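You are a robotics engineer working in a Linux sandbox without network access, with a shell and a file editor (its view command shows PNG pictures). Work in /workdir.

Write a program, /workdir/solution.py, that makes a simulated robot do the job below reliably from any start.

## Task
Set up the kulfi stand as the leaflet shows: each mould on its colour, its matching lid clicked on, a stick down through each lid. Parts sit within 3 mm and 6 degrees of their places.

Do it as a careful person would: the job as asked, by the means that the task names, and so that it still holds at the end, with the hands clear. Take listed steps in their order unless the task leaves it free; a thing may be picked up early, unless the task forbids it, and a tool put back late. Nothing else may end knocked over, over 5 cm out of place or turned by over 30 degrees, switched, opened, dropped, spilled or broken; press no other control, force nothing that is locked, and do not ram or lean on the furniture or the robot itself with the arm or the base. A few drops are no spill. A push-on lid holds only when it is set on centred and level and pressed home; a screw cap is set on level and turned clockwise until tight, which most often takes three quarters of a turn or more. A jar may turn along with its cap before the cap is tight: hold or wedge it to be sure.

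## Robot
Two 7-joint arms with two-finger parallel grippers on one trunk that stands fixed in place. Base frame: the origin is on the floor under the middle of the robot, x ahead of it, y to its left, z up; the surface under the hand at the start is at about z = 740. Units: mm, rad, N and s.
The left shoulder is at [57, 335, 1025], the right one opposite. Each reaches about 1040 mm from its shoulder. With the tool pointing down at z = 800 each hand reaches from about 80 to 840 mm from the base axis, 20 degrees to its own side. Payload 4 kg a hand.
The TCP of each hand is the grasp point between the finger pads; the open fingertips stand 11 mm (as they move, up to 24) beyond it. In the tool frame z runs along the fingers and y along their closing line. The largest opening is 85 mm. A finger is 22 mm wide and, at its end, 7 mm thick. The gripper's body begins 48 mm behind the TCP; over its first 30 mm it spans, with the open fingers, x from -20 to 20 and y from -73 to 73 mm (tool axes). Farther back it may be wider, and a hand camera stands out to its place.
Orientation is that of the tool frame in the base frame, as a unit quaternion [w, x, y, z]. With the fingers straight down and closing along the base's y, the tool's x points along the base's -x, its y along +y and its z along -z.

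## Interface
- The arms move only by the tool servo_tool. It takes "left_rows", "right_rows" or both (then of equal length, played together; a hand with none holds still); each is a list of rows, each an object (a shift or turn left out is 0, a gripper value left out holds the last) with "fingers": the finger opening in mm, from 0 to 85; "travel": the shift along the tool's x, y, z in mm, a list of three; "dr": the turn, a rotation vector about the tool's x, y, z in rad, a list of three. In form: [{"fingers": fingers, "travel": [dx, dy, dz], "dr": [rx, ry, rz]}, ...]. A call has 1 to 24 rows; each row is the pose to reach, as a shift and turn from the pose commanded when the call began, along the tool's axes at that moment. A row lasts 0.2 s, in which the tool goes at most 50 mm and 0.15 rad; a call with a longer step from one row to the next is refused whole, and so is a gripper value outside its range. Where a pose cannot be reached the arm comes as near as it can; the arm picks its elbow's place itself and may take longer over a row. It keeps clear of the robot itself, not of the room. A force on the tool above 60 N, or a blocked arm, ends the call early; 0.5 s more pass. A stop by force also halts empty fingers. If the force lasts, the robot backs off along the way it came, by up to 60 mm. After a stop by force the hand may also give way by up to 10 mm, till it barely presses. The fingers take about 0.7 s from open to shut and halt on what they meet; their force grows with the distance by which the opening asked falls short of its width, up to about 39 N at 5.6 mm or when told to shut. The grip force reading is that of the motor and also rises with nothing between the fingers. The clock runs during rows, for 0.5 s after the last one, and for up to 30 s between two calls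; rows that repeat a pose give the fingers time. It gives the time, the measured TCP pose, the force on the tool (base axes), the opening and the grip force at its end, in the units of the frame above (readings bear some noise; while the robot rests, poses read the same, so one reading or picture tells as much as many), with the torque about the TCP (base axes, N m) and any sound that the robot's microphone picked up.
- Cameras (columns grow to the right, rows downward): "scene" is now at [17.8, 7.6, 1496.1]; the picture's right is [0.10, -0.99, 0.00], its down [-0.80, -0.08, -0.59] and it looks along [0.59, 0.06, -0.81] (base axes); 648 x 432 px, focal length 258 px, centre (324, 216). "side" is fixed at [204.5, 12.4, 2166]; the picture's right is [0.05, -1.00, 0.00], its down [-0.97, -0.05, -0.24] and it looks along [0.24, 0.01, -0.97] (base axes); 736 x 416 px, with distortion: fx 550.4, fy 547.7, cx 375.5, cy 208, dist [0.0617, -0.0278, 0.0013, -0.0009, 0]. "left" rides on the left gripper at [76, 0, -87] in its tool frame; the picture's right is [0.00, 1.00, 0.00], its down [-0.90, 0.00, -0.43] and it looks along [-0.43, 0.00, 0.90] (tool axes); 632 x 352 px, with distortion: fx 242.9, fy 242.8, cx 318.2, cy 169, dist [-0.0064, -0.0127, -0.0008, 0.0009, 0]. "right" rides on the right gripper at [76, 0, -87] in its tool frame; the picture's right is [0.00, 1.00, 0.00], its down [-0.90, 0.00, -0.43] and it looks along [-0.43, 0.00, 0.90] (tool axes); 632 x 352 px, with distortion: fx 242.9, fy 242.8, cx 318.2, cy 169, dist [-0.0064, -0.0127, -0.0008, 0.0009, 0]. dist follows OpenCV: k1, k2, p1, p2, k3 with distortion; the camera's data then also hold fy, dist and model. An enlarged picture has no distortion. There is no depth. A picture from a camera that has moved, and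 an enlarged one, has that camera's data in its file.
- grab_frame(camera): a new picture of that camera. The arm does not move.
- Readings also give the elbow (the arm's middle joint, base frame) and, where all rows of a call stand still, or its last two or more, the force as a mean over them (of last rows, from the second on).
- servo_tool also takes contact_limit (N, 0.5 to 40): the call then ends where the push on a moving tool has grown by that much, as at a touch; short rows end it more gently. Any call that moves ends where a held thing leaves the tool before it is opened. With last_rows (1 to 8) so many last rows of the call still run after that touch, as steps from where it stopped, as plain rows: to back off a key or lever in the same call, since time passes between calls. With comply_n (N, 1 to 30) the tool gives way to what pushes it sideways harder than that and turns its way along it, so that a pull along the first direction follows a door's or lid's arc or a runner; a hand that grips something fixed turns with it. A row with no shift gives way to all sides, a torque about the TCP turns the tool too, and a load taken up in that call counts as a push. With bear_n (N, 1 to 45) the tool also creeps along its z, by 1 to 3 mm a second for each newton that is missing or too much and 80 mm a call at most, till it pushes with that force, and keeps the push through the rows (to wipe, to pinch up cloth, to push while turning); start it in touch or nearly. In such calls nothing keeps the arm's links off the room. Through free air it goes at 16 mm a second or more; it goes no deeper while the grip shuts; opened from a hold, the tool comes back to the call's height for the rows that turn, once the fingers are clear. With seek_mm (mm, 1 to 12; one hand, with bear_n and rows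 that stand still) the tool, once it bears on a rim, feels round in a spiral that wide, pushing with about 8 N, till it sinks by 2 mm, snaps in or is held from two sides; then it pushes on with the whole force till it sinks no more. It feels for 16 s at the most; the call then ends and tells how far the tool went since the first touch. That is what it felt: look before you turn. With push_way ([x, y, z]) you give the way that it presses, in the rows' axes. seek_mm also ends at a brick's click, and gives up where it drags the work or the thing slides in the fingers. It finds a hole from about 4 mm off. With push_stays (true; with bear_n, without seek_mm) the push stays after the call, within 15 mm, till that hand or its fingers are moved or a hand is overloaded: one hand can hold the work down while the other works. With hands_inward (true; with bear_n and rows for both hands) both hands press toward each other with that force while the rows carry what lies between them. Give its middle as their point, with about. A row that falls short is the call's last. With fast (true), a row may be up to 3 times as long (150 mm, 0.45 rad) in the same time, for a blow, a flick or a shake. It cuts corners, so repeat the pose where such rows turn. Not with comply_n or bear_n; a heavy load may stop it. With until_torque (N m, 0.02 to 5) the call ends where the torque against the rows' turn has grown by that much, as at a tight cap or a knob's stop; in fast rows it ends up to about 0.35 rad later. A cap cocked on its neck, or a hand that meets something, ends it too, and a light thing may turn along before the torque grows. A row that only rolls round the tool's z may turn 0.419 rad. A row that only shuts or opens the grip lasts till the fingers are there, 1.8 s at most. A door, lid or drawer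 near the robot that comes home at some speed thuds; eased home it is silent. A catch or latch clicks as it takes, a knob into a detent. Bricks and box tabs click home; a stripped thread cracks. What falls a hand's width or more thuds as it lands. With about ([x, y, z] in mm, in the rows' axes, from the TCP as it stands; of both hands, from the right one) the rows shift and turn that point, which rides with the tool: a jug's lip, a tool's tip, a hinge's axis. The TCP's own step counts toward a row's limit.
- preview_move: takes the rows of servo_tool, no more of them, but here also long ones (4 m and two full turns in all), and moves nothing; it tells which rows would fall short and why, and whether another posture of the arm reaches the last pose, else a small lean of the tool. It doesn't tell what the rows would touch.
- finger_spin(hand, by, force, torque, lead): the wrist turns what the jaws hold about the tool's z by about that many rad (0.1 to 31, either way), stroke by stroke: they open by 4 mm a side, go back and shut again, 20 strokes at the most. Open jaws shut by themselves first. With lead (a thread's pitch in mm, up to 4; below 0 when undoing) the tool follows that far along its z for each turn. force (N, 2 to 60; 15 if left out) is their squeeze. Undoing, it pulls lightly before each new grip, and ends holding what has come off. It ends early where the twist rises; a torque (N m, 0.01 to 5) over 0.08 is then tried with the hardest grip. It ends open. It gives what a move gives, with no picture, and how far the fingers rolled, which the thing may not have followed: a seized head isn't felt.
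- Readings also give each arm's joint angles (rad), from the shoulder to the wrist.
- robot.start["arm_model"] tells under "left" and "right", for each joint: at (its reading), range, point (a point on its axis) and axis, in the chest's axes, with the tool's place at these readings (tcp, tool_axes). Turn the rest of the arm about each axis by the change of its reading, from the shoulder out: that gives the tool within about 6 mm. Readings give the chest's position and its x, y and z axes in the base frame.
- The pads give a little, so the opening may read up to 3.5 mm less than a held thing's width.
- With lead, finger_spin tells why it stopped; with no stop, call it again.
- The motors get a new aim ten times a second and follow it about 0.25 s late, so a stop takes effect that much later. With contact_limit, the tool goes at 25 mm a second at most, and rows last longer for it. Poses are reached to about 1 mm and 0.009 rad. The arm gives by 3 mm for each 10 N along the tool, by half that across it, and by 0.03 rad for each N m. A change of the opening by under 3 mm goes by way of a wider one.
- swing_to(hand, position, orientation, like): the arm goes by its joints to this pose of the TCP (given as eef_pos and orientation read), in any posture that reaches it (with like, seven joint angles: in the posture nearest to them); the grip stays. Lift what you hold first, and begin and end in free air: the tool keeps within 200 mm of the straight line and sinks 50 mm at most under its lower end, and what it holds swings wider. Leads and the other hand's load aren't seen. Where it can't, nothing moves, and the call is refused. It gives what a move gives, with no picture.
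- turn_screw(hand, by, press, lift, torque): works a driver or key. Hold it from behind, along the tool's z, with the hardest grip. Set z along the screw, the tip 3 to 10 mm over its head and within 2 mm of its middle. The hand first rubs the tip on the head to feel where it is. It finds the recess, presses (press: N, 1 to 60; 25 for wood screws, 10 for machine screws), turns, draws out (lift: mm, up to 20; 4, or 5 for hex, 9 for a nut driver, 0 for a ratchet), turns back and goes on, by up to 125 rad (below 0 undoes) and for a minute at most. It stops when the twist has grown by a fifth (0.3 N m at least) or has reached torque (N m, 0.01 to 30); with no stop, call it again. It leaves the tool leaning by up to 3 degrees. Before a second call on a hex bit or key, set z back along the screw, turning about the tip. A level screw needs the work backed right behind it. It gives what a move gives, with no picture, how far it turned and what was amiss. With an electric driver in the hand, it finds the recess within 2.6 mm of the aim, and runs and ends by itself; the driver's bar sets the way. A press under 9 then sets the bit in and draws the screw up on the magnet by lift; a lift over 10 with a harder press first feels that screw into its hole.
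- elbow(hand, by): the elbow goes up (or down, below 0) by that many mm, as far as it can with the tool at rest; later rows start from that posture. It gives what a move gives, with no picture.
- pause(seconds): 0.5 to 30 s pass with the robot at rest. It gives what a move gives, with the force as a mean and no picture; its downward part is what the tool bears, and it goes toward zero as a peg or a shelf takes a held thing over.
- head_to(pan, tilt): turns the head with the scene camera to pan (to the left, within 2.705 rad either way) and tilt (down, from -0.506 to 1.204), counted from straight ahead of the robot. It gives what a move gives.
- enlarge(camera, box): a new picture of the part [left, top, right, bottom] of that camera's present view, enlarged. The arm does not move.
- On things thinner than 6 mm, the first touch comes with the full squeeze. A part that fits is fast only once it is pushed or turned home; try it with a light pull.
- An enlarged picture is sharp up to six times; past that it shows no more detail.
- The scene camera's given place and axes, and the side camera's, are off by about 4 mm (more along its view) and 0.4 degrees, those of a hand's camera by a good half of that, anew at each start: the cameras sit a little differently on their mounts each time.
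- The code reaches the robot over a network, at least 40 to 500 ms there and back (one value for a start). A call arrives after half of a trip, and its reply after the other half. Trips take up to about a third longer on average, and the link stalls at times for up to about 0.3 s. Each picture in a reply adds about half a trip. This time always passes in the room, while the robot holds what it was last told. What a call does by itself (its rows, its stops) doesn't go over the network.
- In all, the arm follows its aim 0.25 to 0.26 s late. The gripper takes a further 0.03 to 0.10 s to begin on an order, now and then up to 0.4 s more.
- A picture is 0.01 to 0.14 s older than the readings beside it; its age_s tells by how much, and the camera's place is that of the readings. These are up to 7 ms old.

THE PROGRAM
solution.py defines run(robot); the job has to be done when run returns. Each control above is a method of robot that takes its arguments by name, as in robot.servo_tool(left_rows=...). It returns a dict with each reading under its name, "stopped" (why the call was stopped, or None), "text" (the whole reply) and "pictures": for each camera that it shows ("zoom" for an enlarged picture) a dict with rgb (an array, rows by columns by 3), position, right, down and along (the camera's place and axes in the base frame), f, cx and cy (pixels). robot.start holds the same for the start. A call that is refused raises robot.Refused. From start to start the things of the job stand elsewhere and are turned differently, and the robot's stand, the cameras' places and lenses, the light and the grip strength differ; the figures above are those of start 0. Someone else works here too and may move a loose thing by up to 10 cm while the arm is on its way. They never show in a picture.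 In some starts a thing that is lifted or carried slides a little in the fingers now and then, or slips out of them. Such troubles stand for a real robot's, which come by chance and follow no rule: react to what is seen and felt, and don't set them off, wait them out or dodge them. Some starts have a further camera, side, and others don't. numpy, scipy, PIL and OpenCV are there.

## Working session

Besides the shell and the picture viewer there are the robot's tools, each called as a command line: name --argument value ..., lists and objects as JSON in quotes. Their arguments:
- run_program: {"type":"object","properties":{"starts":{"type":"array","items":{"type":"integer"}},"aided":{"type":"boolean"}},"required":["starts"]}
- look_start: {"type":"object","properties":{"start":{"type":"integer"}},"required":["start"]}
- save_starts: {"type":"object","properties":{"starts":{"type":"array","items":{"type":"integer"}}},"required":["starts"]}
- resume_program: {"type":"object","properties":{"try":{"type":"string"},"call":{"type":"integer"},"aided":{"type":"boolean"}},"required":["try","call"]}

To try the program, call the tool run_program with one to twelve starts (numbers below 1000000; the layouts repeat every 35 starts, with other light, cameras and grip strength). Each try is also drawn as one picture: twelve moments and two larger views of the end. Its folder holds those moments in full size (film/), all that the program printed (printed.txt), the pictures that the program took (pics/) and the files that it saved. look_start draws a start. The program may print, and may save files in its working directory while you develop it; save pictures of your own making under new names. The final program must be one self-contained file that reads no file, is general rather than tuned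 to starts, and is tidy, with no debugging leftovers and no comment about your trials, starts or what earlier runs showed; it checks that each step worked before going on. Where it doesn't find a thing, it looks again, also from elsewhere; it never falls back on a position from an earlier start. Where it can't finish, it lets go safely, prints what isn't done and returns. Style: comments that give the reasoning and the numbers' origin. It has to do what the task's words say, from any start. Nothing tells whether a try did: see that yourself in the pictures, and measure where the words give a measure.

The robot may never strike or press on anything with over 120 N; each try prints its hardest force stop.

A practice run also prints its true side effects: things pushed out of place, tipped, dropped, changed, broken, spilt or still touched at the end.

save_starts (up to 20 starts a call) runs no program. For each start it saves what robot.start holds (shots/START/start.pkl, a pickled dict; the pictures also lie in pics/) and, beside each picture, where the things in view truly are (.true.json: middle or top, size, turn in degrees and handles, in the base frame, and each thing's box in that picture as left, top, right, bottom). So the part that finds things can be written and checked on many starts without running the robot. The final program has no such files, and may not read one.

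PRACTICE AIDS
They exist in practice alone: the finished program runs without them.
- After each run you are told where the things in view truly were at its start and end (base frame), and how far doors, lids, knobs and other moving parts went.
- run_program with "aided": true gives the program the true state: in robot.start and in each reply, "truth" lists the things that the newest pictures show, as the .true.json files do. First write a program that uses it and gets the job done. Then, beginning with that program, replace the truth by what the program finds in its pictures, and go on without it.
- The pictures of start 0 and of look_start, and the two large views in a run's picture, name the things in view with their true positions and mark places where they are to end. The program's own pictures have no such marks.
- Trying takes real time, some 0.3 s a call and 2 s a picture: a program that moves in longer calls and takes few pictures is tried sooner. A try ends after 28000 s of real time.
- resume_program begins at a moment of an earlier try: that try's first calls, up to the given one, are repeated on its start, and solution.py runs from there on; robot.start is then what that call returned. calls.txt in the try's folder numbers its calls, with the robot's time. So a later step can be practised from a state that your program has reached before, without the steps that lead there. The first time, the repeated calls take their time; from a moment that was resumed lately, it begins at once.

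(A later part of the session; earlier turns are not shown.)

run_program --starts '[76,77,78,79,80,81,88,89]'

```text
start 76: the program ran to its end; ended at 617 s after 446 calls; force stops 0; side effects: none; picture: runs/026_start76/film.png
truly, at the start (base frame, mm): kulfi stand middle [483.0, 93.0, 775.0], turned 8.0 degrees; white mould holder middle [655.0, 364.0, 754.0], turned 12.0 degrees; orange kulfi mould middle [766.0, -352.0, 782.0], turned -125.0 degrees; bamboo stick middle [564.0, 245.0, 817.0], turned -78.0 degrees; green kulfi mould middle [449.0, -227.0, 782.0], turned -54.0 degrees; bamboo stick middle [638.0, 261.0, 817.0], turned -78.0 degrees; pink kulfi mould middle [529.0, -164.0, 792.0], turned -146.0 degrees; bamboo stick middle [712.0, 277.0, 817.0], turned -78.0 degrees; blue kulfi mould middle [739.0, -259.0, 792.0], turned 94.0 degrees; bamboo stick middle [787.0, 293.0, 817.0], turned -78.0 degrees; orange mould lid middle [590.0, -376.0, 750.0], turned 138.0 degrees; green mould lid middle [768.0, -102.0, 756.0], turned -122.0 degrees; pink mould lid middle [508.0, -59.0, 750.0], turned 52.0 degrees; blue mould lid middle [670.0, -76.0, 750.0], turned 165.0 degrees; kulfi parts board middle [663.0, -229.0, 749.0], turned -81.0 degrees; kulfi parts board middle [664.0, 320.0, 759.0], turned -78.0 degrees
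truly, at the end (base frame, mm): kulfi stand middle [395.0, 121.0, 775.0], turned 2.0 degrees; white mould holder middle [395.0, 121.0, 801.0], turned 2.0 degrees; orange kulfi mould middle [303.0, 119.0, 793.0], turned -119.0 degrees; bamboo stick middle [302.0, 118.0, 822.0], turned -82.0 degrees; green kulfi mould middle [364.0, 120.0, 793.0], turned -50.0 degrees; bamboo stick middle [364.0, 120.0, 823.0], turned -78.0 degrees; pink kulfi mould middle [426.0, 122.0, 793.0], turned -154.0 degrees; bamboo stick middle [426.0, 123.0, 822.0], turned -77.0 degrees; blue kulfi mould middle [488.0, 124.0, 793.0], turned 104.0 degrees; bamboo stick middle [488.0, 124.0, 822.0], turned -77.0 degrees; orange mould lid middle [303.0, 119.0, 838.0], turned 168.0 degrees; green mould lid middle [364.0, 120.0, 838.0], turned -141.0 degrees; pink mould lid middle [426.0, 122.0, 838.0], turned 112.0 degrees; blue mould lid middle [488.0, 124.0, 838.0], turned 164.0 degrees
The right camera does not see the stand where it was.
The kulfi stand is set up.

start 77: the program ran to its end; ended at 587 s after 457 calls; force stops 0; side effects: none; picture: runs/026_start77/film.png
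truly, at the start (base frame, mm): kulfi stand middle [581.0, -30.0, 775.0], turned -12.0 degrees; white mould holder middle [626.0, 276.0, 754.0], turned 11.0 degrees; orange kulfi mould middle [733.0, -273.0, 792.0], turned -166.0 degrees; bamboo stick middle [533.0, 158.0, 817.0], turned -79.0 degrees; green kulfi mould middle [563.0, -250.0, 792.0], turned 17.0 degrees; bamboo stick middle [608.0, 173.0, 817.0], turned -79.0 degrees; pink kulfi mould middle [684.0, -149.0, 783.0], turned 62.0 degrees; bamboo stick middle [682.0, 188.0, 817.0], turned -79.0 degrees; blue kulfi mould middle [500.0, -476.0, 783.0], turned -22.0 degrees; bamboo stick middle [757.0, 202.0, 817.0], turned -79.0 degrees; orange mould lid middle [396.0, -196.0, 750.0], turned -26.0 degrees; green mould lid middle [640.0, -435.0, 750.0], turned 115.0 degrees; pink mould lid middle [478.0, -183.0, 750.0], turned -81.0 degrees; blue mould lid middle [759.0, -419.0, 750.0], turned -20.0 degrees; kulfi parts board middle [635.0, 232.0, 759.0], turned -79.0 degrees; kulfi parts board middle [588.0, -315.0, 749.0], turned -80.0 degrees
truly, at the end (base frame, mm): kulfi stand middle [581.0, -30.0, 775.0], turned -12.0 degrees; white mould holder middle [580.0, -29.0, 801.0], turned -12.0 degrees; orange kulfi mould middle [489.0, -10.0, 793.0], turned -165.0 degrees; bamboo stick middle [490.0, -9.0, 823.0], turned -87.0 degrees; green kulfi mould middle [550.0, -22.0, 793.0], turned 19.0 degrees; bamboo stick middle [550.0, -22.0, 823.0], turned -81.0 degrees; pink kulfi mould middle [610.0, -35.0, 793.0], turned 65.0 degrees; bamboo stick middle [610.0, -34.0, 822.0], turned -79.0 degrees; blue kulfi mould middle [671.0, -50.0, 793.0], turned -1.0 degrees; bamboo stick middle [671.0, -50.0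, 822.0], turned -89.0 degrees; orange mould lid middle [489.0, -10.0, 838.0], turned -26.0 degrees; green mould lid middle [550.0, -22.0, 838.0], turned 152.0 degrees; pink mould lid middle [610.0, -35.0, 838.0], turned -85.0 degrees; blue mould lid middle [671.0, -50.0, 838.0], turned 16.0 degrees
The kulfi stand is set up.

start 78: the program ran to its end; ended at 625 s after 453 calls; force stops 0; side effects: none; picture: runs/026_start78/film.png
truly, at the start (base frame, mm): kulfi stand middle [490.0, 90.0, 775.0], turned 172.0 degrees; white mould holder middle [602.0, 364.0, 754.0], turned 14.0 degrees; orange kulfi mould middle [479.0, -283.0, 792.0], turned 10.0 degrees; bamboo stick middle [514.0, 243.0, 817.0], turned -76.0 degrees; green kulfi mould middle [529.0, -108.0, 782.0], turned 139.0 degrees; bamboo stick middle [588.0, 261.0, 817.0], turned -76.0 degrees; pink kulfi mould middle [823.0, -266.0, 782.0], turned 19.0 degrees; bamboo stick middle [662.0, 279.0, 817.0], turned -76.0 degrees; blue kulfi mould middle [569.0, -365.0, 783.0], turned -103.0 degrees; bamboo stick middle [736.0, 297.0, 817.0], turned -76.0 degrees; orange mould lid middle [722.0, -245.0, 760.0], turned 30.0 degrees; green mould lid middle [665.0, -42.0, 750.0], turned 3.0 degrees; pink mould lid middle [413.0, -79.0, 750.0], turned -36.0 degrees; blue mould lid middle [462.0, -338.0, 759.0], turned -74.0 degrees; kulfi parts board middle [613.0, 321.0, 759.0], turned -76.0 degrees; kulfi parts board middle [601.0, -248.0, 749.0], turned -84.0 degrees
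truly, at the end (base frame, mm): kulfi stand middle [490.0, 90.0, 775.0], turned 172.0 degrees; white mould holder middle [490.0, 90.0, 801.0], turned -9.0 degrees; orange kulfi mould middle [581.0, 76.0, 793.0], turned 38.0 degrees; bamboo stick middle [580.0, 77.0, 823.0], turned -82.0 degrees; green kulfi mould middle [521.0, 86.0, 793.0], turned 139.0 degrees; bamboo stick middle [521.0, 86.0, 822.0], turned -78.0 degrees; pink kulfi mould middle [458.0, 95.0, 793.0], turned -36.0 degrees; bamboo stick middle [457.0, 95.0, 822.0], turned -82.0 degrees; blue kulfi mould middle [399.0, 103.0, 793.0], turned -97.0 degrees; bamboo stick middle [399.0, 103.0, 822.0], turned -76.0 degrees; orange mould lid middle [581.0, 76.0, 838.0], turned -16.0 degrees; green mould lid middle [521.0, 86.0, 838.0], turned 7.0 degrees; pink mould lid middle [458.0, 95.0, 838.0], turned -39.0 degrees; blue mould lid middle [399.0, 103.0, 838.0], turned -106.0 degrees
The pink mould has been moved.
The right arm was stopped: stopped in row 4 (right hand): the held thing left the tool; the commanded pose is now the measured one.
The kulfi stand is set up.

start 79: the program ran to its end; ended at 793 s after 584 calls; force stops 0; side effects: none; picture: runs/026_start79/film.png
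truly, at the start (base frame, mm): kulfi stand middle [575.0, -50.0, 775.0], turned -90.0 degrees; white mould holder middle [605.0, 264.0, 754.0], turned 12.0 degrees; orange kulfi mould middle [693.0, -435.0, 782.0], turned -15.0 degrees; bamboo stick middle [514.0, 146.0, 817.0], turned -78.0 degrees; green kulfi mould middle [460.0, -295.0, 792.0], turned -30.0 degrees; bamboo stick middle [588.0, 161.0, 817.0], turned -78.0 degrees; pink kulfi mould middle [697.0, -63.0, 782.0], turned 49.0 degrees; bamboo stick middle [662.0, 177.0, 817.0], turned -78.0 degrees; blue kulfi mould middle [545.0, -326.0, 792.0], turned -24.0 degrees; bamboo stick middle [736.0, 193.0, 817.0], turned -78.0 degrees; orange mould lid middle [523.0, -436.0, 760.0], turned 143.0 degrees; green mould lid middle [784.0, -340.0, 759.0], turned -119.0 degrees; pink mould lid middle [710.0, -147.0, 750.0], turned -111.0 degrees; blue mould lid middle [662.0, -356.0, 760.0], turned -78.0 degrees; kulfi parts board middle [615.0, -320.0, 749.0], turned -78.0 degrees; kulfi parts board middle [614.0, 220.0, 759.0], turned -78.0 degrees
truly, at the end (base frame, mm): kulfi stand middle [575.0, -50.0, 775.0], turned -90.0 degrees; white mould holder middle [575.0, -50.0, 801.0], turned -90.0 degrees; orange kulfi mould middle [575.0, 43.0, 793.0], turned -133.0 degrees; bamboo stick middle [575.0, 43.0, 823.0], turned -8.0 degrees; green kulfi mould middle [573.0, -19.0, 793.0], turned -28.0 degrees; bamboo stick middle [573.0, -18.0, 823.0], turned -123.0 degrees; pink kulfi mould middle [574.0, -82.0, 793.0], turned 80.0 degrees; bamboo stick middle [573.0, -82.0, 822.0], turned -145.0 degrees; blue kulfi mould middle [574.0, -143.0, 793.0], turned -22.0 degrees; bamboo stick middle [574.0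, -144.0, 822.0], turned -151.0 degrees; orange mould lid middle [575.0, 43.0, 838.0], turned 156.0 degrees; green mould lid middle [573.0, -19.0, 838.0], turned -43.0 degrees; pink mould lid middle [574.0, -82.0, 838.0], turned -83.0 degrees; blue mould lid middle [574.0, -143.0, 838.0], turned -116.0 degrees
The right arm was stopped: stopped in row 11 (right hand): the held thing left the tool; the commanded pose is now the measured one.
The left arm was stopped: stopped in row 1 (left hand): the held thing left the tool; the commanded pose is now the measured one.
The kulfi stand is set up.

start 80: the program ran to its end; ended at 613 s after 450 calls; force stops 0; side effects: none; picture: runs/026_start80/film.png
truly, at the start (base frame, mm): kulfi stand middle [575.0, 150.0, 775.0], turned -90.0 degrees; white mould holder middle [605.0, 464.0, 754.0], turned 12.0 degrees; orange kulfi mould middle [669.0, -12.0, 782.0], turned 84.0 degrees; bamboo stick middle [514.0, 345.0, 817.0], turned -78.0 degrees; green kulfi mould middle [480.0, -259.0, 782.0], turned 161.0 degrees; bamboo stick middle [588.0, 361.0, 817.0], turned -78.0 degrees; pink kulfi mould middle [458.0, -111.0, 792.0], turned -54.0 degrees; bamboo stick middle [662.0, 377.0, 817.0], turned -78.0 degrees; blue kulfi mould middle [464.0, 163.0, 782.0], turned 55.0 degrees; bamboo stick middle [737.0, 393.0, 817.0], turned -78.0 degrees; orange mould lid middle [565.0, -168.0, 760.0], turned 39.0 degrees; green mould lid middle [674.0, 103.0, 750.0], turned 130.0 degrees; pink mould lid middle [723.0, -190.0, 760.0], turned 8.0 degrees; blue mould lid middle [458.0, 75.0, 750.0], turned -164.0 degrees; kulfi parts board middle [614.0, 420.0, 759.0], turned -78.0 degrees; kulfi parts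 board middle [625.0, -141.0, 749.0], turned -73.0 degrees
truly, at the end (base frame, mm): kulfi stand middle [575.0, 150.0, 775.0], turned -90.0 degrees; white mould holder middle [574.0, 150.0, 801.0], turned 90.0 degrees; orange kulfi mould middle [573.0, 243.0, 793.0], turned 76.0 degrees; bamboo stick middle [574.0, 243.0, 822.0], turned -75.0 degrees; green kulfi mould middle [574.0, 181.0, 793.0], turned 140.0 degrees; bamboo stick middle [573.0, 181.0, 822.0], turned -146.0 degrees; pink kulfi mould middle [575.0, 119.0, 793.0], turned -56.0 degrees; bamboo stick middle [575.0, 118.0, 823.0], turned 161.0 degrees; blue kulfi mould middle [574.0, 58.0, 793.0], turned 98.0 degrees; bamboo stick middle [575.0, 58.0, 822.0], turned -78.0 degrees; orange mould lid middle [573.0, 243.0, 838.0], turned 35.0 degrees; green mould lid middle [574.0, 181.0, 838.0], turned 71.0 degrees; pink mould lid middle [575.0, 119.0, 838.0], turned 23.0 degrees; blue mould lid middle [574.0, 58.0, 838.0], turned -148.0 degrees; kulfi parts board middle [614.0, 421.0, 759.0], turned -78.0 degrees
The left arm was stopped: stopped in row 5 (left hand): the held thing left the tool; the commanded pose is now the measured one.
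The left arm was stopped: stopped in row 2 (left hand): the held thing left the tool; the commanded pose is now the measured one.
The kulfi stand is set up.

start 81: the program ran to its end; ended at 624 s after 456 calls; force stops 0; side effects: none; picture: runs/026_start81/film.png
truly, at the start (base frame, mm): kulfi stand middle [485.0, -21.0, 775.0], turned 174.0 degrees; white mould holder middle [655.0, 264.0, 754.0], turned 12.0 degrees; orange kulfi mould middle [670.0, -326.0, 792.0], turned 6.0 degrees; bamboo stick middle [564.0, 146.0, 817.0], turned -78.0 degrees; green kulfi mould middle [743.0, -66.0, 782.0], turned -114.0 degrees; bamboo stick middle [638.0, 161.0, 817.0], turned -78.0 degrees; pink kulfi mould middle [641.0, -132.0, 782.0], turned 104.0 degrees; bamboo stick middle [712.0, 177.0, 817.0], turned -78.0 degrees; blue kulfi mould middle [498.0, -317.0, 792.0], turned -100.0 degrees; bamboo stick middle [786.0, 193.0, 817.0], turned -78.0 degrees; orange mould lid middle [523.0, -486.0, 756.0], turned 2.0 degrees; green mould lid middle [849.0, -388.0, 756.0], turned 86.0 degrees; pink mould lid middle [732.0, -159.0, 750.0], turned -9.0 degrees; blue mould lid middle [565.0, -283.0, 760.0], turned 38.0 degrees; kulfi parts board middle [655.0, -336.0, 749.0], turned -73.0 degrees; kulfi parts board middle [664.0, 220.0, 759.0], turned -78.0 degrees
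truly, at the end (base frame, mm): kulfi stand middle [485.0, -21.0, 775.0], turned 174.0 degrees; white mould holder middle [485.0, -21.0, 801.0], turned -6.0 degrees; orange kulfi mould middle [577.0, -32.0, 793.0], turned 10.0 degrees; bamboo stick middle [577.0, -31.0, 822.0], turned -75.0 degrees; green kulfi mould middle [515.0, -25.0, 793.0], turned -109.0 degrees; bamboo stick middle [516.0, -25.0, 822.0], turned -80.0 degrees; pink kulfi mould middle [454.0, -17.0, 793.0], turned 101.0 degrees; bamboo stick middle [454.0, -17.0, 822.0], turned -78.0 degrees; blue kulfi mould middle [392.0, -12.0, 793.0], turned -94.0 degrees; bamboo stick middle [391.0, -12.0, 823.0], turned -77.0 degrees; orange mould lid middle [577.0, -32.0, 838.0], turned 81.0 degrees; green mould lid middle [515.0, -25.0, 838.0], turned 110.0 degrees; pink mould lid middle [454.0, -17.0, 838.0], turned -5.0 degrees; blue mould lid middle [392.0, -12.0, 838.0], turned 39.0 degrees; cooker leaflet middle [370.0, 939.0, 1213.0], turned 0.0 degrees
The kulfi stand is set up.

start 88: the program ran to its end; ended at 624 s after 397 calls; force stops 0; side effects: none; picture: runs/026_start88/film.png
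truly, at the start (base frame, mm): kulfi stand middle [567.0, 20.0, 775.0], turned 0.0 degrees; white mould holder middle [611.0, 261.0, 754.0], turned 11.0 degrees; orange kulfi mould middle [503.0, -472.0, 782.0], turned -96.0 degrees; bamboo stick middle [519.0, 143.0, 817.0], turned -79.0 degrees; green kulfi mould middle [685.0, -259.0, 792.0], turned 176.0 degrees; bamboo stick middle [593.0, 158.0, 817.0], turned -79.0 degrees; pink kulfi mould middle [722.0, -148.0, 783.0], turned -97.0 degrees; bamboo stick middle [668.0, 173.0, 817.0], turned -79.0 degrees; blue kulfi mould middle [574.0, -448.0, 783.0], turned 51.0 degrees; bamboo stick middle [742.0, 188.0, 817.0], turned -79.0 degrees; orange mould lid middle [683.0, -455.0, 750.0], turned -106.0 degrees; green mould lid middle [709.0, -71.0, 750.0], turned 80.0 degrees; pink mould lid middle [437.0, -199.0, 750.0], turned 61.0 degrees; blue mould lid middle [544.0, -219.0, 756.0], turned -45.0 degrees; kulfi parts board middle [620.0, 217.0, 759.0], turned -79.0 degrees; kulfi parts board middle [615.0, -320.0, 749.0], turned -78.0 degrees
truly, at the end (base frame, mm): kulfi stand middle [567.0, 20.0, 775.0], turned 0.0 degrees; white mould holder middle [566.0, 20.0, 801.0], turned 0.0 degrees; orange kulfi mould middle [472.0, 20.0, 793.0], turned -90.0 degrees; bamboo stick middle [473.0, 20.0, 822.0], turned -79.0 degrees; green kulfi mould middle [535.0, 19.0, 793.0], turned 180.0 degrees; bamboo stick middle [534.0, 19.0, 822.0], turned -74.0 degrees; pink kulfi mould middle [597.0, 21.0, 793.0], turned -96.0 degrees; bamboo stick middle [598.0, 21.0, 822.0], turned -78.0 degrees; blue kulfi mould middle [660.0, 20.0, 793.0], turned 55.0 degrees; bamboo stick middle [660.0, 20.0, 822.0], turned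 -82.0 degrees; orange mould lid middle [472.0, 20.0, 838.0], turned -100.0 degrees; green mould lid middle [535.0, 19.0, 838.0], turned 110.0 degrees; pink mould lid middle [597.0, 21.0, 838.0], turned 92.0 degrees; blue mould lid middle [660.0, 20.0, 838.0], turned -6.0 degrees
The kulfi stand is set up.

start 89: the program ran to its end; ended at 750 s after 475 calls; force stops 0; side effects: none; picture: runs/026_start89/film.png
truly, at the start (base frame, mm): kulfi stand middle [575.0, 0.0, 775.0], turned -90.0 degrees; white mould holder middle [605.0, 314.0, 754.0], turned 12.0 degrees; orange kulfi mould middle [654.0, -271.0, 792.0], turned 46.0 degrees; bamboo stick middle [514.0, 195.0, 817.0], turned -78.0 degrees; green kulfi mould middle [465.0, -12.0, 782.0], turned 5.0 degrees; bamboo stick middle [588.0, 211.0, 817.0], turned -78.0 degrees; pink kulfi mould middle [575.0, -334.0, 792.0], turned 55.0 degrees; bamboo stick middle [662.0, 227.0, 817.0], turned -78.0 degrees; blue kulfi mould middle [654.0, -124.0, 757.0], turned -178.0 degrees; bamboo stick middle [737.0, 243.0, 817.0], turned -78.0 degrees; orange mould lid middle [445.0, -154.0, 750.0], turned 124.0 degrees; green mould lid middle [800.0, -353.0, 750.0], turned 57.0 degrees; pink mould lid middle [482.0, -380.0, 758.0], turned 6.0 degrees; blue mould lid middle [430.0, -294.0, 750.0], turned 40.0 degrees; kulfi parts board middle [617.0, -275.0, 749.0], turned -78.0 degrees; kulfi parts board middle [614.0, 270.0, 759.0], turned -78.0 degrees
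truly, at the end (base frame, mm): kulfi stand middle [575.0, 0.0, 775.0], turned -90.0 degrees; white mould holder middle [574.0, 0.0, 801.0], turned -90.0 degrees; orange kulfi mould middle [574.0, 94.0, 793.0], turned 109.0 degrees; bamboo stick middle [573.0, 94.0, 822.0], turned -117.0 degrees; green kulfi mould middle [573.0, 31.0, 793.0], turned 3.0 degrees; bamboo stick middle [573.0, 30.0, 822.0], turned -78.0 degrees; pink kulfi mould middle [573.0, -31.0, 793.0], turned 36.0 degrees; bamboo stick middle [574.0, -31.0, 822.0], turned -139.0 degrees; blue kulfi mould middle [574.0, -94.0, 793.0], turned 73.0 degrees; bamboo stick middle [575.0, -94.0, 822.0], turned -141.0 degrees; orange mould lid middle [574.0, 94.0, 838.0], turned 98.0 degrees; green mould lid middle [573.0, 31.0, 838.0], turned 23.0 degrees; pink mould lid middle [573.0, -31.0, 838.0], turned 69.0 degrees; blue mould lid middle [574.0, -94.0, 838.0], turned 90.0 degrees
The kulfi stand is set up.
```

View /workdir/runs/026_start79/film.png

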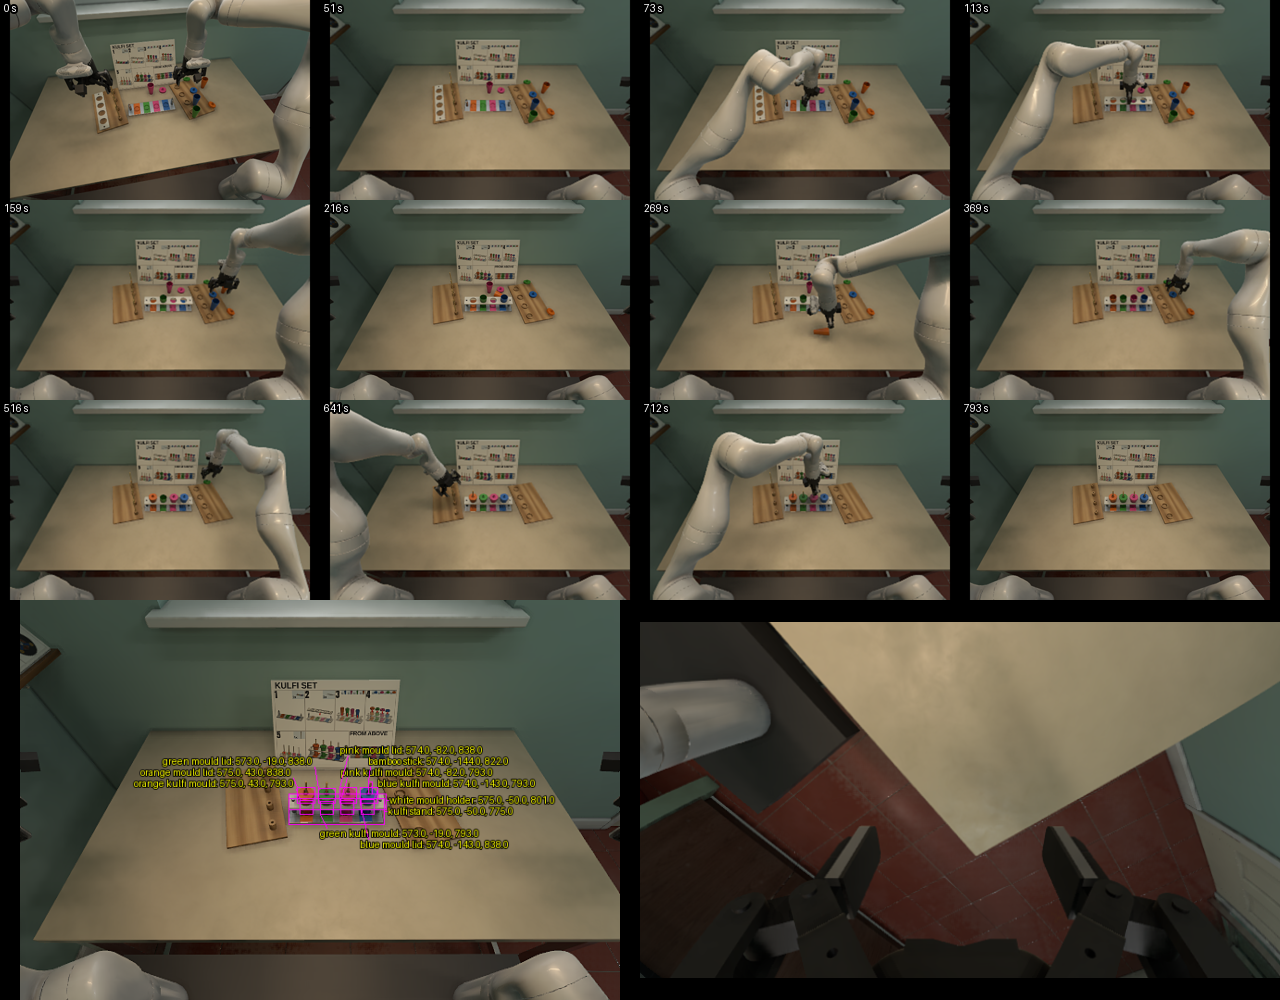

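```bash
cd /workdir && ls runs/026_start79 && cat runs/026_start79/printed.txt | head -20 && cp solution.py dev/final_026.py
```

```text
calls.txt
film
film.png
pics
printed.txt
solution.py
The right arm was stopped: stopped in row 11 (right hand): the held thing left the tool; the commanded pose is now the measured one.
The left arm was stopped: stopped in row 1 (left hand): the held thing left the tool; the commanded pose is now the measured one.
The kulfi stand is set up.
```

run_program --starts '[20,21,22,23,24,25,26,27]'

```text
start 20: the program ran to its end; ended at 722 s after 492 calls; force stops 0; side effects: none; picture: runs/027_start20/film.png
truly, at the start (base frame, mm): kulfi stand middle [525.0, 103.0, 775.0], turned 178.0 degrees; white mould holder middle [619.0, 362.0, 754.0], turned 12.0 degrees; orange kulfi mould middle [420.0, -25.0, 782.0], turned 126.0 degrees; bamboo stick middle [529.0, 243.0, 817.0], turned -78.0 degrees; green kulfi mould middle [487.0, -116.0, 782.0], turned -14.0 degrees; bamboo stick middle [603.0, 259.0, 817.0], turned -78.0 degrees; pink kulfi mould middle [413.0, -208.0, 757.0], turned 101.0 degrees; bamboo stick middle [677.0, 276.0, 817.0], turned -78.0 degrees; blue kulfi mould middle [408.0, -131.0, 782.0], turned 0.0 degrees; bamboo stick middle [751.0, 292.0, 817.0], turned -78.0 degrees; orange mould lid middle [731.0, -235.0, 760.0], turned -150.0 degrees; green mould lid middle [676.0, -343.0, 750.0], turned 133.0 degrees; pink mould lid middle [556.0, -343.0, 756.0], turned -5.0 degrees; blue mould lid middle [661.0, -88.0, 750.0], turned -103.0 degrees; kulfi parts board middle [616.0, -222.0, 749.0], turned -80.0 degrees; kulfi parts board middle [629.0, 318.0, 759.0], turned -78.0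 degrees
truly, at the end (base frame, mm): kulfi stand middle [525.0, 103.0, 775.0], turned 178.0 degrees; white mould holder middle [525.0, 103.0, 801.0], turned -3.0 degrees; orange kulfi mould middle [618.0, 100.0, 793.0], turned 123.0 degrees; bamboo stick middle [617.0, 100.0, 822.0], turned -77.0 degrees; green kulfi mould middle [555.0, 102.0, 793.0], turned -15.0 degrees; bamboo stick middle [555.0, 102.0, 823.0], turned -78.0 degrees; pink kulfi mould middle [494.0, 105.0, 793.0], turned 50.0 degrees; bamboo stick middle [495.0, 104.0, 822.0], turned -78.0 degrees; blue kulfi mould middle [433.0, 107.0, 793.0], turned -3.0 degrees; bamboo stick middle [433.0, 108.0, 822.0], turned -83.0 degrees; orange mould lid middle [618.0, 100.0, 838.0], turned -111.0 degrees; green mould lid middle [555.0, 102.0, 838.0], turned 165.0 degrees; pink mould lid middle [494.0, 105.0, 838.0], turned 47.0 degrees; blue mould lid middle [433.0, 107.0, 838.0], turned -64.0 degrees
The kulfi stand is set up.

start 21: the program ran to its end; ended at 827 s after 471 calls; force stops 0; side effects: none; picture: runs/027_start21/film.png
truly, at the start (base frame, mm): kulfi stand middle [625.0, 100.0, 775.0], turned -90.0 degrees; white mould holder middle [655.0, 414.0, 754.0], turned 12.0 degrees; orange kulfi mould middle [723.0, 185.0, 782.0], turned -60.0 degrees; bamboo stick middle [564.0, 295.0, 817.0], turned -78.0 degrees; green kulfi mould middle [440.0, -121.0, 757.0], turned -89.0 degrees; bamboo stick middle [638.0, 311.0, 817.0], turned -78.0 degrees; pink kulfi mould middle [712.0, -331.0, 783.0], turned -86.0 degrees; bamboo stick middle [712.0, 327.0, 817.0], turned -78.0 degrees; blue kulfi mould middle [535.0, 84.0, 783.0], turned -29.0 degrees;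 bamboo stick middle [787.0, 343.0, 817.0], turned -78.0 degrees; orange mould lid middle [500.0, -28.0, 750.0], turned -73.0 degrees; green mould lid middle [726.0, 45.0, 750.0], turned 10.0 degrees; pink mould lid middle [821.0, -246.0, 756.0], turned 39.0 degrees; blue mould lid middle [552.0, -268.0, 760.0], turned 90.0 degrees; kulfi parts board middle [664.0, 370.0, 759.0], turned -78.0 degrees; kulfi parts board middle [640.0, -191.0, 749.0], turned -89.0 degrees
truly, at the end (base frame, mm): kulfi stand middle [625.0, 100.0, 775.0], turned -90.0 degrees; white mould holder middle [625.0, 101.0, 801.0], turned 90.0 degrees; orange kulfi mould middle [624.0, 193.0, 793.0], turned -20.0 degrees; bamboo stick middle [623.0, 194.0, 822.0], turned -140.0 degrees; green kulfi mould middle [626.0, 131.0, 793.0], turned 19.0 degrees; bamboo stick middle [625.0, 131.0, 822.0], turned -80.0 degrees; pink kulfi mould middle [625.0, 69.0, 793.0], turned -1.0 degrees; bamboo stick middle [626.0, 69.0, 822.0], turned -21.0 degrees; blue kulfi mould middle [625.0, 7.0, 793.0], turned -34.0 degrees; bamboo stick middle [626.0, 7.0, 822.0], turned -47.0 degrees; orange mould lid middle [624.0, 193.0, 838.0], turned -36.0 degrees; green mould lid middle [626.0, 131.0, 838.0], turned 70.0 degrees; pink mould lid middle [625.0, 69.0, 838.0], turned 127.0 degrees; blue mould lid middle [625.0, 7.0, 838.0], turned 88.0 degrees
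The orange lid is not where it was.
The kulfi stand is set up.

start 22: the program ran to its end; ended at 684 s after 475 calls; force stops 0; side effects: none; picture: runs/027_start22/film.png
truly, at the start (base frame, mm): kulfi stand middle [625.0, 100.0, 775.0], turned -90.0 degrees; white mould holder middle [647.0, 420.0, 754.0], turned 14.0 degrees; orange kulfi mould middle [476.0, -163.0, 782.0], turned 16.0 degrees; bamboo stick middle [560.0, 299.0, 817.0], turned -76.0 degrees; green kulfi mould middle [474.0, -272.0, 782.0], turned -141.0 degrees; bamboo stick middle [634.0, 317.0, 817.0], turned -76.0 degrees; pink kulfi mould middle [579.0, -134.0, 792.0], turned 106.0 degrees; bamboo stick middle [708.0, 335.0, 817.0], turned -76.0 degrees; blue kulfi mould middle [745.0, 74.0, 782.0], turned 171.0 degrees; bamboo stick middle [781.0, 353.0, 817.0], turned -76.0 degrees; orange mould lid middle [575.0, -288.0, 760.0], turned -106.0 degrees; green mould lid middle [820.0, -208.0, 760.0], turned 149.0 degrees; pink mould lid middle [467.0, -2.0, 750.0], turned -127.0 degrees; blue mould lid middle [672.0, -245.0, 760.0], turned -61.0 degrees; kulfi parts board middle [658.0, 376.0, 759.0], turned -76.0 degrees; kulfi parts board middle [665.0, -201.0, 749.0], turned -87.0 degrees
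truly, at the end (base frame, mm): kulfi stand middle [625.0, 100.0, 775.0], turned -90.0 degrees; white mould holder middle [625.0, 99.0, 801.0], turned 90.0 degrees; orange kulfi mould middle [625.0, 192.0, 793.0], turned 12.0 degrees; bamboo stick middle [624.0, 191.0, 822.0], turned -146.0 degrees; green kulfi mould middle [625.0, 131.0, 793.0], turned -106.0 degrees; bamboo stick middle [625.0, 132.0, 822.0], turned -74.0 degrees; pink kulfi mould middle [625.0, 70.0, 793.0], turned 115.0 degrees; bamboo stick middle [625.0, 70.0, 822.0], turned -13.0 degrees; blue kulfi mould middle [626.0, 7.0, 793.0], turned 137.0 degrees; bamboo stick middle [626.0, 8.0, 822.0], turned -147.0 degrees; orange mould lid middle [625.0, 192.0, 838.0], turned 136.0 degrees; green mould lid middle [625.0, 131.0, 838.0], turned -129.0 degrees; pink mould lid middle [625.0, 70.0, 838.0], turned -118.0 degrees; blue mould lid middle [626.0, 7.0, 838.0], turned -108.0 degrees
The left arm was stopped: stopped in row 11 (left hand): the held thing left the tool; the commanded pose is now the measured one.
The kulfi stand is set up.

start 23: the program ran to its end; ended at 782 s after 499 calls; force stops 0; side effects: none; picture: runs/027_start23/film.png
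truly, at the start (base frame, mm): kulfi stand middle [575.0, 50.0, 775.0], turned -90.0 degrees; white mould holder middle [605.0, 364.0, 754.0], turned 12.0 degrees; orange kulfi mould middle [406.0, -236.0, 782.0], turned -68.0 degrees; bamboo stick middle [514.0, 245.0, 817.0], turned -78.0 degrees; green kulfi mould middle [611.0, -350.0, 782.0], turned -108.0 degrees; bamboo stick middle [588.0, 261.0, 817.0], turned -78.0 degrees; pink kulfi mould middle [667.0, -79.0, 782.0], turned 157.0 degrees; bamboo stick middle [662.0, 277.0, 817.0], turned -78.0 degrees; blue kulfi mould middle [701.0, -269.0, 792.0], turned 163.0 degrees; bamboo stick middle [737.0, 293.0, 817.0], turned -78.0 degrees; orange mould lid middle [521.0, -337.0, 759.0], turned -150.0 degrees; green mould lid middle [689.0, -189.0, 760.0], turned -2.0 degrees; pink mould lid middle [418.0, -26.0, 750.0], turned -15.0 degrees; blue mould lid middle [432.0, -100.0, 750.0], turned 3.0 degrees; kulfi parts board middle [615.0, -220.0, 749.0], turned -78.0 degrees; kulfi leaflet middle [860.0, 50.0, 873.0], turned -90.0 degrees
truly, at the end (base frame, mm): kulfi stand middle [575.0, 50.0, 775.0], turned -90.0 degrees; white mould holder middle [575.0, 49.0, 801.0], turned 90.0 degrees; orange kulfi mould middle [574.0, 142.0, 793.0], turned -69.0 degrees; bamboo stick middle [573.0, 142.0, 822.0], turned -77.0 degrees; green kulfi mould middle [575.0, 80.0, 793.0], turned -4.0 degrees; bamboo stick middle [575.0, 79.0, 823.0], turned -143.0 degrees; pink kulfi mould middle [574.0, 19.0, 793.0], turned -148.0 degrees; bamboo stick middle [574.0, 20.0, 822.0], turned -83.0 degrees; blue kulfi mould middle [575.0, -43.0, 793.0], turned 16.0 degrees; bamboo stick middle [575.0, -43.0, 823.0],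 turned -43.0 degrees; orange mould lid middle [574.0, 142.0, 838.0], turned -1.0 degrees; green mould lid middle [575.0, 80.0, 838.0], turned -2.0 degrees; pink mould lid middle [574.0, 19.0, 838.0], turned -26.0 degrees; blue mould lid middle [575.0, -43.0, 838.0], turned 1.0 degrees
The blue mould has been moved.
The kulfi stand is set up.

start 24: the program ran to its end; ended at 728 s after 461 calls; force stops 0; side effects: none; picture: runs/027_start24/film.png
truly, at the start (base frame, mm): kulfi stand middle [503.0, -48.0, 775.0], turned 144.0 degrees; white mould holder middle [668.0, 272.0, 754.0], turned 13.0 degrees; orange kulfi mould middle [710.0, -325.0, 792.0], turned -57.0 degrees; bamboo stick middle [578.0, 152.0, 817.0], turned -77.0 degrees; green kulfi mould middle [638.0, -354.0, 792.0], turned 67.0 degrees; bamboo stick middle [652.0, 169.0, 817.0], turned -77.0 degrees; pink kulfi mould middle [729.0, -211.0, 792.0], turned 97.0 degrees; bamboo stick middle [726.0, 186.0, 817.0], turned -77.0 degrees; blue kulfi mould middle [520.0, -397.0, 792.0], turned 99.0 degrees; bamboo stick middle [800.0, 203.0, 817.0], turned -77.0 degrees; orange mould lid middle [731.0, -444.0, 750.0], turned -94.0 degrees; green mould lid middle [803.0, -330.0, 759.0], turned -162.0 degrees; pink mould lid middle [431.0, -369.0, 750.0], turned -32.0 degrees; blue mould lid middle [593.0, -462.0, 750.0], turned 42.0 degrees; kulfi parts board middle [636.0, -320.0, 749.0], turned -76.0 degrees
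truly, at the end (base frame, mm): kulfi stand middle [503.0, -48.0, 775.0], turned 144.0 degrees; white mould holder middle [503.0, -47.0, 801.0], turned -36.0 degrees; orange kulfi mould middle [578.0, -102.0, 793.0], turned -53.0 degrees; bamboo stick middle [577.0, -102.0, 822.0], turned -78.0 degrees; green kulfi mould middle [528.0, -65.0, 793.0], turned 73.0 degrees; bamboo stick middle [527.0, -65.0, 822.0], turned -73.0 degrees; pink kulfi mould middle [477.0, -29.0, 793.0], turned 83.0 degrees; bamboo stick middle [477.0, -29.0, 822.0], turned -76.0 degrees; blue kulfi mould middle [426.0, 7.0, 793.0], turned 100.0 degrees; bamboo stick middle [425.0, 7.0, 822.0], turned -79.0 degrees; orange mould lid middle [578.0, -102.0, 838.0], turned -48.0 degrees; green mould lid middle [528.0, -65.0, 838.0], turned 147.0 degrees; pink mould lid middle [477.0, -29.0, 838.0], turned -30.0 degrees; blue mould lid middle [426.0, 7.0, 838.0], turned 47.0 degrees
The blue mould is not where it was.
Something new has come near the blue mould.
The green lid has been moved.
The kulfi stand is set up.

start 25: the program ran to its end; ended at 597 s after 458 calls; force stops 0; side effects: none; picture: runs/027_start25/film.png
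truly, at the start (base frame, mm): kulfi stand middle [625.0, -100.0, 775.0], turned -90.0 degrees; white mould holder middle [655.0, 225.0, 754.0], turned 13.0 degrees; orange kulfi mould middle [433.0, -310.0, 782.0], turned 76.0 degrees; bamboo stick middle [567.0, 105.0, 817.0], turned -77.0 degrees; green kulfi mould middle [469.0, -457.0, 782.0], turned 53.0 degrees; bamboo stick middle [641.0, 122.0, 817.0], turned -77.0 degrees; pink kulfi mould middle [771.0, -63.0, 782.0], turned -124.0 degrees; bamboo stick middle [715.0, 139.0, 817.0], turned -77.0 degrees; blue kulfi mould middle [718.0, -262.0, 782.0], turned 98.0 degrees; bamboo stick middle [789.0, 157.0, 817.0], turned -77.0 degrees; orange mould lid middle [508.0, -541.0, 756.0], turned 40.0 degrees; green mould lid middle [600.0, -320.0, 760.0], turned -179.0 degrees; pink mould lid middle [462.0, -192.0, 750.0], turned -65.0 degrees; blue mould lid middle [718.0, -414.0, 760.0], turned -36.0 degrees; kulfi parts board middle [666.0, 181.0, 759.0], turned -77.0 degrees; kulfi parts board middle [628.0, -394.0, 749.0], turned -75.0 degrees
truly, at the end (base frame, mm): kulfi stand middle [625.0, -100.0, 775.0], turned -90.0 degrees; white mould holder middle [625.0, -100.0, 801.0], turned -90.0 degrees; orange kulfi mould middle [625.0, -8.0, 793.0], turned 50.0 degrees; bamboo stick middle [625.0, -7.0, 823.0], turned -79.0 degrees; green kulfi mould middle [625.0, -69.0, 793.0], turned 60.0 degrees; bamboo stick middle [624.0, -69.0, 822.0], turned -126.0 degrees; pink kulfi mould middle [625.0, -131.0, 793.0], turned -79.0 degrees; bamboo stick middle [625.0, -131.0, 822.0], turned -115.0 degrees; blue kulfi mould middle [624.0, -193.0, 793.0], turned 98.0 degrees; bamboo stick middle [624.0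, -192.0, 822.0], turned -109.0 degrees; orange mould lid middle [625.0, -8.0, 838.0], turned 70.0 degrees; green mould lid middle [625.0, -69.0, 838.0], turned -138.0 degrees; pink mould lid middle [625.0, -131.0, 838.0], turned -62.0 degrees; blue mould lid middle [624.0, -193.0, 838.0], turned -65.0 degrees; cooker leaflet middle [370.0, 889.0, 1213.0], turned 0.0 degrees
The kulfi stand is set up.

start 26: the program ran to its end; ended at 690 s after 509 calls; force stops 0; side effects: none; picture: runs/027_start26/film.png
truly, at the start (base frame, mm): kulfi stand middle [459.0, 76.0, 775.0], turned -6.0 degrees; white mould holder middle [605.0, 364.0, 754.0], turned 12.0 degrees; orange kulfi mould middle [639.0, -254.0, 792.0], turned 102.0 degrees; bamboo stick middle [514.0, 246.0, 817.0], turned -78.0 degrees; green kulfi mould middle [595.0, -142.0, 792.0], turned -127.0 degrees; bamboo stick middle [588.0, 261.0, 817.0], turned -78.0 degrees; pink kulfi mould middle [396.0, -105.0, 783.0], turned -167.0 degrees; bamboo stick middle [662.0, 277.0, 817.0], turned -78.0 degrees; blue kulfi mould middle [557.0, -355.0, 783.0], turned 174.0 degrees; bamboo stick middle [736.0, 293.0, 817.0], turned -78.0 degrees; orange mould lid middle [826.0, -217.0, 750.0], turned 170.0 degrees; green mould lid middle [683.0, -5.0, 750.0], turned -115.0 degrees; pink mould lid middle [746.0, -275.0, 760.0], turned -39.0 degrees; blue mould lid middle [472.0, -54.0, 750.0], turned -108.0 degrees; kulfi parts board middle [613.0, -220.0, 749.0], turned -79.0 degrees; kulfi parts board middle [614.0, 320.0, 759.0], turned -78.0 degrees
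truly, at the end (base frame, mm): kulfi stand middle [459.0, 76.0, 775.0], turned -6.0 degrees; white mould holder middle [459.0, 76.0, 801.0], turned -6.0 degrees; orange kulfi mould middle [366.0, 85.0, 793.0], turned 113.0 degrees; bamboo stick middle [366.0, 84.0, 822.0], turned -81.0 degrees; green kulfi mould middle [427.0, 79.0, 793.0], turned -116.0 degrees; bamboo stick middle [427.0, 79.0, 822.0], turned -78.0 degrees; pink kulfi mould middle [489.0, 73.0, 793.0], turned -170.0 degrees; bamboo stick middle [489.0, 73.0, 822.0], turned -78.0 degrees; blue kulfi mould middle [552.0, 67.0, 793.0], turned 174.0 degrees; bamboo stick middle [553.0, 67.0, 823.0], turned -75.0 degrees; orange mould lid middle [366.0, 85.0, 838.0], turned 133.0 degrees; green mould lid middle [427.0, 79.0, 838.0], turned -110.0 degrees; pink mould lid middle [489.0, 73.0, 838.0], turned 7.0 degrees; blue mould lid middle [552.0, 67.0, 838.0], turned -111.0 degrees
The left arm was stopped: stopped in row 4 (left hand): the held thing left the tool; the commanded pose is now the measured one.
The kulfi stand is set up.

start 27: the program ran to its end; ended at 759 s after 550 calls; force stops 0; side effects: none; picture: runs/027_start27/film.png
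truly, at the start (base frame, mm): kulfi stand middle [490.0, 146.0, 775.0], turned -163.0 degrees; white mould holder middle [655.0, 414.0, 754.0], turned 12.0 degrees; orange kulfi mould middle [535.0, -335.0, 782.0], turned -75.0 degrees; bamboo stick middle [564.0, 296.0, 817.0], turned -78.0 degrees; green kulfi mould middle [538.0, 10.0, 782.0], turned -80.0 degrees; bamboo stick middle [638.0, 311.0, 817.0], turned -78.0 degrees; pink kulfi mould middle [766.0, -318.0, 782.0], turned 96.0 degrees; bamboo stick middle [712.0, 327.0, 817.0], turned -78.0 degrees; blue kulfi mould middle [534.0, -131.0, 792.0], turned 173.0 degrees; bamboo stick middle [786.0, 343.0, 817.0], turned -78.0 degrees; orange mould lid middle [851.0, -266.0, 756.0], turned -138.0 degrees; green mould lid middle [743.0, -185.0, 760.0], turned -169.0 degrees; pink mould lid middle [445.0, -120.0, 750.0], turned -25.0 degrees; blue mould lid middle [713.0, 73.0, 750.0], turned -166.0 degrees; kulfi parts board middle [664.0, -195.0, 749.0], turned -80.0 degrees; kulfi parts board middle [664.0, 370.0, 759.0], turned -78.0 degrees
truly, at the end (base frame, mm): kulfi stand middle [490.0, 146.0, 775.0], turned -163.0 degrees; white mould holder middle [489.0, 146.0, 801.0], turned 17.0 degrees; orange kulfi mould middle [579.0, 174.0, 793.0], turned -33.0 degrees; bamboo stick middle [579.0, 173.0, 822.0], turned -72.0 degrees; green kulfi mould middle [520.0, 156.0, 793.0], turned 70.0 degrees; bamboo stick middle [520.0, 155.0, 823.0], turned -71.0 degrees; pink kulfi mould middle [459.0, 137.0, 793.0], turned 100.0 degrees; bamboo stick middle [459.0, 138.0, 823.0], turned -77.0 degrees; blue kulfi mould middle [401.0, 118.0, 793.0], turned -177.0 degrees; bamboo stick middle [401.0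, 118.0, 822.0], turned -74.0 degrees; orange mould lid middle [579.0, 174.0, 838.0], turned -102.0 degrees; green mould lid middle [520.0, 156.0, 838.0], turned -104.0 degrees; pink mould lid middle [459.0, 137.0, 838.0], turned -19.0 degrees; blue mould lid middle [401.0, 118.0, 838.0], turned -155.0 degrees
The left arm was stopped: stopped in row 4 (left hand): the held thing left the tool; the commanded pose is now the measured one.
The kulfi stand is set up.
```

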